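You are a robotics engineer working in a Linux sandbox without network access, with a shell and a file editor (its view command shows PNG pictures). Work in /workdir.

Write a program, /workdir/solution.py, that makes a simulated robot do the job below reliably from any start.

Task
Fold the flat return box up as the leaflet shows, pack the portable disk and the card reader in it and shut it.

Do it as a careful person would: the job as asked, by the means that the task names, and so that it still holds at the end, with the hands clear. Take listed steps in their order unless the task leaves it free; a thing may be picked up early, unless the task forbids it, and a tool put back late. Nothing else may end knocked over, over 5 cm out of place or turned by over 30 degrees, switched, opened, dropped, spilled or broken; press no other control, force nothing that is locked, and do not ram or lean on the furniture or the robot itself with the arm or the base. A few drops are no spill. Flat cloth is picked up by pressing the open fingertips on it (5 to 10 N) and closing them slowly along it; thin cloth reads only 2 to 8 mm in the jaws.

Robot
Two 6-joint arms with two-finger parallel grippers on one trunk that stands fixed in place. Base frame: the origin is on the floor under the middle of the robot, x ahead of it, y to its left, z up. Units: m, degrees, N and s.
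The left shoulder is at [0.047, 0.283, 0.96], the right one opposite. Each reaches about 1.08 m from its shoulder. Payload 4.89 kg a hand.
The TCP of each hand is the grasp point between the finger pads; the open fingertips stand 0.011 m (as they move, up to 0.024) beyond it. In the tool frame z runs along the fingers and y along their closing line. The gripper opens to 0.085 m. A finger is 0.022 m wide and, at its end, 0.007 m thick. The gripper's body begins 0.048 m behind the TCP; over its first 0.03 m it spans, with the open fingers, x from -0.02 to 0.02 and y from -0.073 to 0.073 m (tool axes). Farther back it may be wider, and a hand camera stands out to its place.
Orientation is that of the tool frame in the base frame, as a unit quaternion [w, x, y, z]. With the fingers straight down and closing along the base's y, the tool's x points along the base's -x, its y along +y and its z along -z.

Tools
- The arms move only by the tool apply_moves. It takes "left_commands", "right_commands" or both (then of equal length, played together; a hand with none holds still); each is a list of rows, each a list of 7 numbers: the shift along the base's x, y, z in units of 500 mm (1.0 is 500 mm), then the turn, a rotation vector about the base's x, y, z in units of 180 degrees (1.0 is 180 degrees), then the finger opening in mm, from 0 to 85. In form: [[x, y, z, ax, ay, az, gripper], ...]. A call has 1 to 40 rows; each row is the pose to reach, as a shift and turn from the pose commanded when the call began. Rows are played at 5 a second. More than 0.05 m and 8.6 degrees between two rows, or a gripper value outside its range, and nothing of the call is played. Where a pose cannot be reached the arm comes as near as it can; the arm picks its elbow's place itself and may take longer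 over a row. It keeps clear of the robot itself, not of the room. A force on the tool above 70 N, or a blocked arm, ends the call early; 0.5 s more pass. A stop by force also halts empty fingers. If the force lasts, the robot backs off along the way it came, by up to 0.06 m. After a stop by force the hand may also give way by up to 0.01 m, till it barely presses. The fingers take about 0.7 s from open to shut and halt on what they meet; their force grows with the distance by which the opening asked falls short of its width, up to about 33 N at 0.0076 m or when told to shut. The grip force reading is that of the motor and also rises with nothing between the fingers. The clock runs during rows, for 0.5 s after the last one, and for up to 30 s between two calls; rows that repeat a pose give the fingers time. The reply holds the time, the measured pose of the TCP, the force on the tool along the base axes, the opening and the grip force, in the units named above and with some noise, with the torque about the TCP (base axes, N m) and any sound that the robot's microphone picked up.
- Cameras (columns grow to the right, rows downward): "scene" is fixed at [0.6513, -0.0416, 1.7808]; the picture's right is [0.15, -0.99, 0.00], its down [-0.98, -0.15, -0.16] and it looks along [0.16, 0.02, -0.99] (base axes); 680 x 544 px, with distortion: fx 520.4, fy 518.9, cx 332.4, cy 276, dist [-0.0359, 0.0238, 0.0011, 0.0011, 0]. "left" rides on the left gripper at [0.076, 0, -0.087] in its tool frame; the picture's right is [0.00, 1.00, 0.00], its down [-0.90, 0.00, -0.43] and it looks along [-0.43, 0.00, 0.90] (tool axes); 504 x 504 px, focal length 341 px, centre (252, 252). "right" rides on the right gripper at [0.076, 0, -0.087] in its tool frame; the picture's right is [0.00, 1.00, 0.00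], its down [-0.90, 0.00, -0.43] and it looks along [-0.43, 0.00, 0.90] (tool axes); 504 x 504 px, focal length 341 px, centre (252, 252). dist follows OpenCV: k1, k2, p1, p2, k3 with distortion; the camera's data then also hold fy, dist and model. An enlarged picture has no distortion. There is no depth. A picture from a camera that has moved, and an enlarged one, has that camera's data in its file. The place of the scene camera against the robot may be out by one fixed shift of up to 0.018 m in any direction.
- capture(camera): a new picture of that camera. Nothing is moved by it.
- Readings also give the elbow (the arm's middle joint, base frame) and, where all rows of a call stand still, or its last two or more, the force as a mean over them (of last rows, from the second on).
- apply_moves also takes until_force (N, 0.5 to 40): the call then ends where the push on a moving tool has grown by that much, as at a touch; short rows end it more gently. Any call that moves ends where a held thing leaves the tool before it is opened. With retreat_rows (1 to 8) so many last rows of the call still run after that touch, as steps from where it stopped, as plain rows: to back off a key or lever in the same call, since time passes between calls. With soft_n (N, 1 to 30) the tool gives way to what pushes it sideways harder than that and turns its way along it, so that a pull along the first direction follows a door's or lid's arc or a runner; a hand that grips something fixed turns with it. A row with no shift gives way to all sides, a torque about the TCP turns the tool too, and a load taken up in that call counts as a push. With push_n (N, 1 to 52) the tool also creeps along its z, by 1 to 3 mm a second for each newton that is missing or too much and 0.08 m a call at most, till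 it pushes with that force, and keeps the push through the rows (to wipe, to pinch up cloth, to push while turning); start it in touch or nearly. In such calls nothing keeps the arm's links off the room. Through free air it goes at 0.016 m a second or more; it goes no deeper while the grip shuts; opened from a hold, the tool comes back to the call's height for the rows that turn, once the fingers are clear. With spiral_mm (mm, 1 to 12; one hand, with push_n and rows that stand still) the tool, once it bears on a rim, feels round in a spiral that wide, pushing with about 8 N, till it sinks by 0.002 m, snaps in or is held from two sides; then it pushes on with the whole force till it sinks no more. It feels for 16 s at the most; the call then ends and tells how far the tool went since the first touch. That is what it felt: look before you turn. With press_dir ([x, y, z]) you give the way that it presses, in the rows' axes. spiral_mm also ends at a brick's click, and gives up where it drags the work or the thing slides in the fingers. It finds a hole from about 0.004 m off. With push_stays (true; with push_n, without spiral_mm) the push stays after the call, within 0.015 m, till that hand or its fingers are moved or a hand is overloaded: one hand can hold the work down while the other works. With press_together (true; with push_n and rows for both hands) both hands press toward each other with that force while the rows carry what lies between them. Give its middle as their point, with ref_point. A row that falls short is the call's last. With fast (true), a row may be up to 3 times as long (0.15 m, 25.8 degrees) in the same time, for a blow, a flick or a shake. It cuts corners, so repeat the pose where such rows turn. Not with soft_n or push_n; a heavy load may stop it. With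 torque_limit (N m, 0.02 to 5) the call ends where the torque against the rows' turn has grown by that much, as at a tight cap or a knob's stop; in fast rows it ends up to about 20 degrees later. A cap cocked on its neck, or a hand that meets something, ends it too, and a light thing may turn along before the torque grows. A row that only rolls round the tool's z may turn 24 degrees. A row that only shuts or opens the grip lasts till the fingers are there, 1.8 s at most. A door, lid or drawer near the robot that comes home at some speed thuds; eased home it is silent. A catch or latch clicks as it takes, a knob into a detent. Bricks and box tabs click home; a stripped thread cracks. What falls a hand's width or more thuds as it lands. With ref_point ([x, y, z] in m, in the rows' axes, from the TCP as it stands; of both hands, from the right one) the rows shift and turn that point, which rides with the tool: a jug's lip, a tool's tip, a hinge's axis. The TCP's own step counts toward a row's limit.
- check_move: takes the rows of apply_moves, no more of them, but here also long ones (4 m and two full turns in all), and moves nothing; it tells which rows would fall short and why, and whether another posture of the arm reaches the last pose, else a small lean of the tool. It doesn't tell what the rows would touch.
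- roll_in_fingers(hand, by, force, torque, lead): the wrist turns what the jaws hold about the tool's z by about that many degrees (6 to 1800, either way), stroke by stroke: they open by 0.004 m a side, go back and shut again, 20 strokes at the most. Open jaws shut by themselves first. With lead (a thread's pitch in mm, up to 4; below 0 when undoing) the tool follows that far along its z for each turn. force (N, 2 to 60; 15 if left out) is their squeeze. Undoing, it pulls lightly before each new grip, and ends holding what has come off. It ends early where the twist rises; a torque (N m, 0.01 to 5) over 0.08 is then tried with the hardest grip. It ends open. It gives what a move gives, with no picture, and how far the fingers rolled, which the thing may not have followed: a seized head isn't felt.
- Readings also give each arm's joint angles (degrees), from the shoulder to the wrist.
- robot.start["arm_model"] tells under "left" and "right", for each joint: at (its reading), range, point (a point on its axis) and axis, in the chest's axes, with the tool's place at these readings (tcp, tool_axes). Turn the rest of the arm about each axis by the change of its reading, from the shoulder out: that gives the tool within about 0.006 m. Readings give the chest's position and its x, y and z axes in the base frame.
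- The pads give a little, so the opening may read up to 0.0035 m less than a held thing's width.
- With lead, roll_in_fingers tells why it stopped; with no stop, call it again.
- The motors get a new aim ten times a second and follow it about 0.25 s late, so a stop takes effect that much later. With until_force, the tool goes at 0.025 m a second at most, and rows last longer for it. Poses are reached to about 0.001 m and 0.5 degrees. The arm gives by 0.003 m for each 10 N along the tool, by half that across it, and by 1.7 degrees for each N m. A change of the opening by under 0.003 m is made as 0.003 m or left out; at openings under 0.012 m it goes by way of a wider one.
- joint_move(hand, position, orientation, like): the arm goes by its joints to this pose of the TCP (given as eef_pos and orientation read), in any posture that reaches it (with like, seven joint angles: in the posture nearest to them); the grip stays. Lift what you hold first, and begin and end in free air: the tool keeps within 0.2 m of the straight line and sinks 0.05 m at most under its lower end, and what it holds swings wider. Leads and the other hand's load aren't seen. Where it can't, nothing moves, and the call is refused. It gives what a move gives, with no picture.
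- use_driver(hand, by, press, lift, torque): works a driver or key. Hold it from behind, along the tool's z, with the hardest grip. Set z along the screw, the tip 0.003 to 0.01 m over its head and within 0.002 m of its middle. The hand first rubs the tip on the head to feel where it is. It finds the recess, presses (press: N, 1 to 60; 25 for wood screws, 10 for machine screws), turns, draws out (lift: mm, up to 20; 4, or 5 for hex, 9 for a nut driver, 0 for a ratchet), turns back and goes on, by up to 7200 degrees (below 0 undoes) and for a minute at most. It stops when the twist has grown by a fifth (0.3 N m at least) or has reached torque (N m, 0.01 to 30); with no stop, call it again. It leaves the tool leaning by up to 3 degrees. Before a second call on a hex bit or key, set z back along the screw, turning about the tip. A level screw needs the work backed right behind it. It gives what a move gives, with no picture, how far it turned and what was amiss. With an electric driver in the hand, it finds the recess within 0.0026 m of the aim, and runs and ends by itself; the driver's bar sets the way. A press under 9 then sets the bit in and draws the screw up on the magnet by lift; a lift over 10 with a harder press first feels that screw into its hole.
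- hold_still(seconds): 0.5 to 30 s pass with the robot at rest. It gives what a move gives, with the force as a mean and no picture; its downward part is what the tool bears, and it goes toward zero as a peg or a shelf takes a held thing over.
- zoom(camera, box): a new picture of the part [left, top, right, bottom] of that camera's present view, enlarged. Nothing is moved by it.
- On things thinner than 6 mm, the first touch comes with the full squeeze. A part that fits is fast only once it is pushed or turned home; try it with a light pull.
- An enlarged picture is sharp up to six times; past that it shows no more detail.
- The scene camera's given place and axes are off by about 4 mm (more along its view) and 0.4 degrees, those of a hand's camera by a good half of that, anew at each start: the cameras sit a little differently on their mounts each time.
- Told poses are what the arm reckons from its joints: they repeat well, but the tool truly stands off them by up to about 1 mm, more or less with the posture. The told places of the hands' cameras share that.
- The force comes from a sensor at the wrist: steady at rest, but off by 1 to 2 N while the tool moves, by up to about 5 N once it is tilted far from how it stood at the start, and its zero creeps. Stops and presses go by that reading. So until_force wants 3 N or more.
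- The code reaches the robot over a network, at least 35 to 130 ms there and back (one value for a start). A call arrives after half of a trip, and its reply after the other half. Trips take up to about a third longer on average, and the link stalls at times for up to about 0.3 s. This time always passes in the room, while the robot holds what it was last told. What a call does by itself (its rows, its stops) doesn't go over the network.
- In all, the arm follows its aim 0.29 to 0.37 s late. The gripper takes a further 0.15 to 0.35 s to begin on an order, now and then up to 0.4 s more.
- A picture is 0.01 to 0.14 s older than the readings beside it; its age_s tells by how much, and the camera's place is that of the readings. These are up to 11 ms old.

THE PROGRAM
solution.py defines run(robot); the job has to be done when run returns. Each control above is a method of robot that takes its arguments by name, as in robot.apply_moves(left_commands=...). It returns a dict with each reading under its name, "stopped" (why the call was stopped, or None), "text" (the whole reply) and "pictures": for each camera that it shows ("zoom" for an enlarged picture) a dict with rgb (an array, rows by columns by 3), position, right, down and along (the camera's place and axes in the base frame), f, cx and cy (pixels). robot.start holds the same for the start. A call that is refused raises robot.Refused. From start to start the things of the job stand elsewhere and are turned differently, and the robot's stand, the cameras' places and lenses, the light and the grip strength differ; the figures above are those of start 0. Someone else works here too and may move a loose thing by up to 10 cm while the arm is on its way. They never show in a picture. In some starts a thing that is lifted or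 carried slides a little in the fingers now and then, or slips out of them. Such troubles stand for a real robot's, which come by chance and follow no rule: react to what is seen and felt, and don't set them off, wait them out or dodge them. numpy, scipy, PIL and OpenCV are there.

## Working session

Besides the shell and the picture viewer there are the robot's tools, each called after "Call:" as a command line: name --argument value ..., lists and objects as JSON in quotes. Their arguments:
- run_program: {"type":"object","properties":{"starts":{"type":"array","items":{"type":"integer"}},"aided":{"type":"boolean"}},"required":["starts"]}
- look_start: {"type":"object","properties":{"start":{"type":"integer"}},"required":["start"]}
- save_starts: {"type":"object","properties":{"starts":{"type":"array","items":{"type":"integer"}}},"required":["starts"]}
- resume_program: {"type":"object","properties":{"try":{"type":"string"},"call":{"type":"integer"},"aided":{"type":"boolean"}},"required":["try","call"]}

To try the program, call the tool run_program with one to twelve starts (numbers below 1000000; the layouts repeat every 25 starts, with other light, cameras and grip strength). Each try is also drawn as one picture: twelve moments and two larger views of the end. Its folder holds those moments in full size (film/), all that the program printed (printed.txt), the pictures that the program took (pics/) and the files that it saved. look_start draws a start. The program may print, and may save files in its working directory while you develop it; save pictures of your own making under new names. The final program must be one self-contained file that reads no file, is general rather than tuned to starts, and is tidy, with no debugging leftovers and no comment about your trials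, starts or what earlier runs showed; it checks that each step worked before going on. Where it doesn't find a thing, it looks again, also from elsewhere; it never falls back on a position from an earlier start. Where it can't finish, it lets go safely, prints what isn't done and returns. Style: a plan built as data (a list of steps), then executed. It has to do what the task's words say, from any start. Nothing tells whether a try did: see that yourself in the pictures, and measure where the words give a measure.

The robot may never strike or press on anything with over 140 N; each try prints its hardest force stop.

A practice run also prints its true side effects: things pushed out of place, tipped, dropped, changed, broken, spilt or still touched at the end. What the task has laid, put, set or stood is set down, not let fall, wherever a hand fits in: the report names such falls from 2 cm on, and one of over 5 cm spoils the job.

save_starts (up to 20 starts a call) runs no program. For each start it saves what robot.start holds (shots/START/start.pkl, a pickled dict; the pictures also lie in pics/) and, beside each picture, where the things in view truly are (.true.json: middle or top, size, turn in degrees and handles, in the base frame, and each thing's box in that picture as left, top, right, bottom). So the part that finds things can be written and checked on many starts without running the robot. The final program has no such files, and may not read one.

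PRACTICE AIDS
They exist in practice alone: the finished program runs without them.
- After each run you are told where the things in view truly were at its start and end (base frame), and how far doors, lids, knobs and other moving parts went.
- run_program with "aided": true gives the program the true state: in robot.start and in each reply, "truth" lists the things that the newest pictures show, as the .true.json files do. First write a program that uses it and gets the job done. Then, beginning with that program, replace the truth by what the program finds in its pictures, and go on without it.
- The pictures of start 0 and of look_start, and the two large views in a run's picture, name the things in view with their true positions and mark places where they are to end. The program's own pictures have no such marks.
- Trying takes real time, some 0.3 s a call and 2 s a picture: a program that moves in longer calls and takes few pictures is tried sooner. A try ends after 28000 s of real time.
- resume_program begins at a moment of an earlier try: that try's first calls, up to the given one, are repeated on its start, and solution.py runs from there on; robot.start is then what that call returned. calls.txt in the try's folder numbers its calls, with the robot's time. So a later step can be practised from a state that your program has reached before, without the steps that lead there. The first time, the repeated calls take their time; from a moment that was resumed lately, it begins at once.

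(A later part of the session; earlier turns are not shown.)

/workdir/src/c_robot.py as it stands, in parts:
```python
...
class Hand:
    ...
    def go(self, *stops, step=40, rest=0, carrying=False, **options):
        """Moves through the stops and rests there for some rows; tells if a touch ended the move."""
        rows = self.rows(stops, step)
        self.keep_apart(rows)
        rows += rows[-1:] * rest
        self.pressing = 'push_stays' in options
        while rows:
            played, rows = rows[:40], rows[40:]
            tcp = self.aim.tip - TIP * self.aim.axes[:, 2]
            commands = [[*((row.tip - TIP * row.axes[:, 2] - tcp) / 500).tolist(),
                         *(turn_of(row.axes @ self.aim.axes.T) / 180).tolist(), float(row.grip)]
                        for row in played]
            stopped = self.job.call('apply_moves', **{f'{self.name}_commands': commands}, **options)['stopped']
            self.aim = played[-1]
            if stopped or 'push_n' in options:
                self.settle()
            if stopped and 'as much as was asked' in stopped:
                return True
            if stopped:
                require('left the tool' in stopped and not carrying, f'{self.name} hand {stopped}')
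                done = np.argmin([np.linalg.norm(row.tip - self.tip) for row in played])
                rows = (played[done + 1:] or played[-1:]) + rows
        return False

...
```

```bash
cd /workdir && sed -i "s/f'{self.name} hand {stopped}')/stopped)/" src/c_robot.py && python3 - <<'E'
import glob
for f in sorted(glob.glob('src/*.py')):
    for i,l in enumerate(open(f),1):
        if len(l.rstrip('\n'))>100: print(f'{f[4]}{i}:{len(l)-1}|{l}',end='')
E
```

```text
a136:101|        return {part: flat @ frames[part][0].T + frames[part][1] for part, flat in self.flat.items()}
a140:103|    """A block with its length along its own x; `place` is its foot in the box's frame, once packed."""
b87:103|    own = colours[thing.colour] | colours['white'] if thing.colour == 'navy' else colours[thing.colour]
b89:104|    own, ground, main = (view.from_above(mask, height) for mask in (own, ground, colours[thing.colour]))
b104:105|            return cv2.filter2D(image, -1, np.float32(mask / mask.sum()), borderType=cv2.BORDER_CONSTANT)
b137:103|    normals = along[:, ::-1] * (1, -1) / np.maximum(np.linalg.norm(along, axis=1, keepdims=True), 1e-9)
b178:111|    units = [max(1, 0.8 * view.focal[0] / np.linalg.norm(thing.at(0, 0, 0) - view.position)) for view in views]
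b185:103|            ((view.project(blend @ corners, varied.get(view.camera)) - pixels) * normals).sum(1) / unit
b194:110|        slopes = np.column_stack([(misses(state + step) - miss) / 0.05 for step in 0.05 * np.eye(len(state))])
b199:105|            step = np.linalg.solve(stiffness, (prior - state) / spread ** 2 - slopes.T @ (weight * miss))
b222:104|        rise = [np.min(counts[i:i + 8]) - np.max(counts[i - 8:i]) for i in range(8, len(grid) * 2 // 5)]
c7:104|FINGER = np.array([(x, y, 0) for x in (-11, 11) for y in (0, 6.5)] + [(-7, 12, -6), (7, 12, -6)], float)
c99:103|                (tool(-45, 0, -120), tool(85, 0, -122), 20), (tool(0, -48, -90), tool(0, 48, -90), 20),
c114:106|    return (np.linalg.norm(middles[:, None] - other_middles, axis=2) - radii[:, None] - other_radii).min()
c148:108|        return self.read('mean force' if f'{self.name}_mean force' in self.job.reading else 'contact_force')
c162:113|            start, end = (np.r_[pose.tip, lean_of(pose.axes), self.arm.roll_near(pose)] for pose in (last, stop))
c179:101|        """Moves through the stops and rests there for some rows; tells if a touch ended the move."""
c190:111|            stopped = self.job.call('apply_moves', **{f'{self.name}_commands': commands}, **options)['stopped']
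c228:106|        require(np.linalg.norm(self.tip - goal.tip) < 8, f'the {self.name} hand did not get to its place')
c233:109|        return self.go(raised(self.aim, -depth), step=1.5 if depth < 12 else 3, until_force=force, **options)
d64:119|        hand.travel(Pose(vec(*spot, self.table + max(height, hand.headroom)), posture(roll=roll), 0), min(height, 170))
d73:101|        hand.travel(Pose(vec(spot[0], max(spot[1], self.corner[1]), self.table + 150), axes, 0), 130)
d101:109|                score, pose = max((search(view, box, box.pose[2] + np.arange(-48, 49, 4)) for view in views),
d117:121|        return self.work_pose is None or (np.abs(wrap(self.box.pose - self.work_pose)) < (slack, slack, slack / 4)).all()
d120:101|        """One hand pins the box and the other measures it, for it may have been moved until then."""
e20:101|    require(fit(views, box, reach=25, floor=20).share > 0.6, 'the flat box is not where it was seen')
e27:109|    for hand, y, height, roll in ((job.left, 60, 190, 0), (job.left, 130, 130, -90), (job.left, 20, 190, 90),
e38:103|    require(fit(views, box, reach=6, calibrate=True).share > 0.8, 'the views of the flat box disagree')
e76:105|        standing = [sx for sx, side in SIDES.items() if box.angles[side] > 45 and box.angles['lid'] < 70]
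e79:110|                                  for hand in (job.left, job.right) for sx in standing for roll in (90, -90)),
e112:119|FAR_WING = Fold('right wing', Crease(vec(87, 222, CARD / 2), X, 45.6), ON_LID._replace(eye=(110, 260)), 0, 16, 170, 80)
e116:103|    """Raises a flat panel a little: the fingertip presses on its cut edge and lifts it by friction."""
e138:103|    hand.go(*(job.pose(point, axes) for point in (arc(38) + out * (give + 2) - 3 * UP, clear + 10 * UP,
e172:102|    require(least > 15 and job.box.angles[fold.part] > fold.least, f'the {fold.part} did not stay up')
e179:104|        working = [worker.solve(job.pose(crease.hinge + crease.out * out + up * UP, posture(roll=roll)))
e185:106|            hold = Hold(holder.name, (-15 * sx, y * sy), posture(90 * sy + spin, 40, 90 * sy + spin), eye)
e188:108|                room = min(room_between(holder.arm.balls(held), worker.balls(joints)) for joints in working)
e213:112|        hinge = vec(sx * (91.5 + (height + 12) * heading(min(box.angles[SIDES[sx]], 86))[0]), 73.2 * sy, height)
e221:107|        hand.go(*map(at, between(-55, EAR_TOP, 20)), *[at(EAR_TOP)] * 2, *map(at, np.arange(140, 65, -15)))
e273:103|        right.go(*(rolling_pose(job, *state) for state in between(start, end, count)), step=10, rest=1)
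e305:113|    return vec(0, 76.5, CARD / 2) + 52.9 * slope(wall) + along * slope(wall + lid) + off * slope(wall + lid - 90)
e309:108|    return on_lid(wall, lid, 143.1) + along * slope(wall + lid + flap) + off * slope(wall + lid + flap - 90)
e313:101|    """Creases the back wall by lifting the lid at its flap; a slight pull keeps the lid straight."""
e316:101|    wall, lid, flap = box.angles['back wall'], box.angles['lid'], np.clip(box.angles['flap'], 55, 75)
e341:103|    """Pushes the lid over from behind, tucks its flap in behind the front wall and presses it down."""
e346:109|        return job.pose(on_lid(wall, 0, 143.1, 1.5) - 25 * slope(70) - 11 * slope(160), posture(90, 20, -90))
e355:106|        return job.pose(on_lid(90, lid, along, 1.5) + axes @ (0, -grip / 2, shortening(grip)), axes, grip)
e363:112|            *(on_its_face(*state) for state in between((90, 0, 70, 35), (90, 58, 55, 40), 14)), step=15, rest=2)
e367:101|    right.go(*via(ON_RIDGE.axes, (-115, 75), (-115, 135)), raised(astride(*TUCKING[0]), 25), step=20)
e373:120|    require(not right.go(*(astride(*state) for state in states[:-3]), step=3, until_force=16), 'the flap did not go in')
e381:112|    if not (job.match_box(views) and job.measure(views, 'lid', 0, 96)[0] > 82 and box.angles['back wall'] > 80):
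g46:111|        score, pose = search(job.view('scene') if spot is None else job.view_down(vec(*spot)), item, HALF_YAWS)
g75:104|    """The most upright grasp that the arm reaches and that leaves the fingers room, if there is one."""
g124:111|        if ((item.outline(shift)[:, :2].min(0) > job.corner + 8).all() and clear_of_others(job, item, swept, 6)
g155:103|        if has_room(job, item, start) and reaches(hand, raised(start, 90), start, moved(start, shift)):
g174:107|        start, stop = (Pose(touch + (by - bulge(axes, outward)) * outward, axes, 0) for by in (-8, length))
g204:113|            slide(job, item, lambda shift: out_of_the_way(job, item, shift, 12) and find_grasp(job, item, shift))
g216:112|            slide(job, item, lambda shift: find_grasp(job, item, shift) and find_grasp(job, item, 0.75 * shift))
g220:112|            if fit([job.view('right')], item, reach=8).share > 0.6 and (np.abs(item.pose - expected) < 5).all():
g224:112|                    require(abs(hand.gap + 1.5 - item.width) < 4, f'the {item.name} is not between the fingers')
g316:102|            start, stop = (job.pose((sx * (near - 11 + by), y.mean(), 9), axes) for by in (-8, shift))
```

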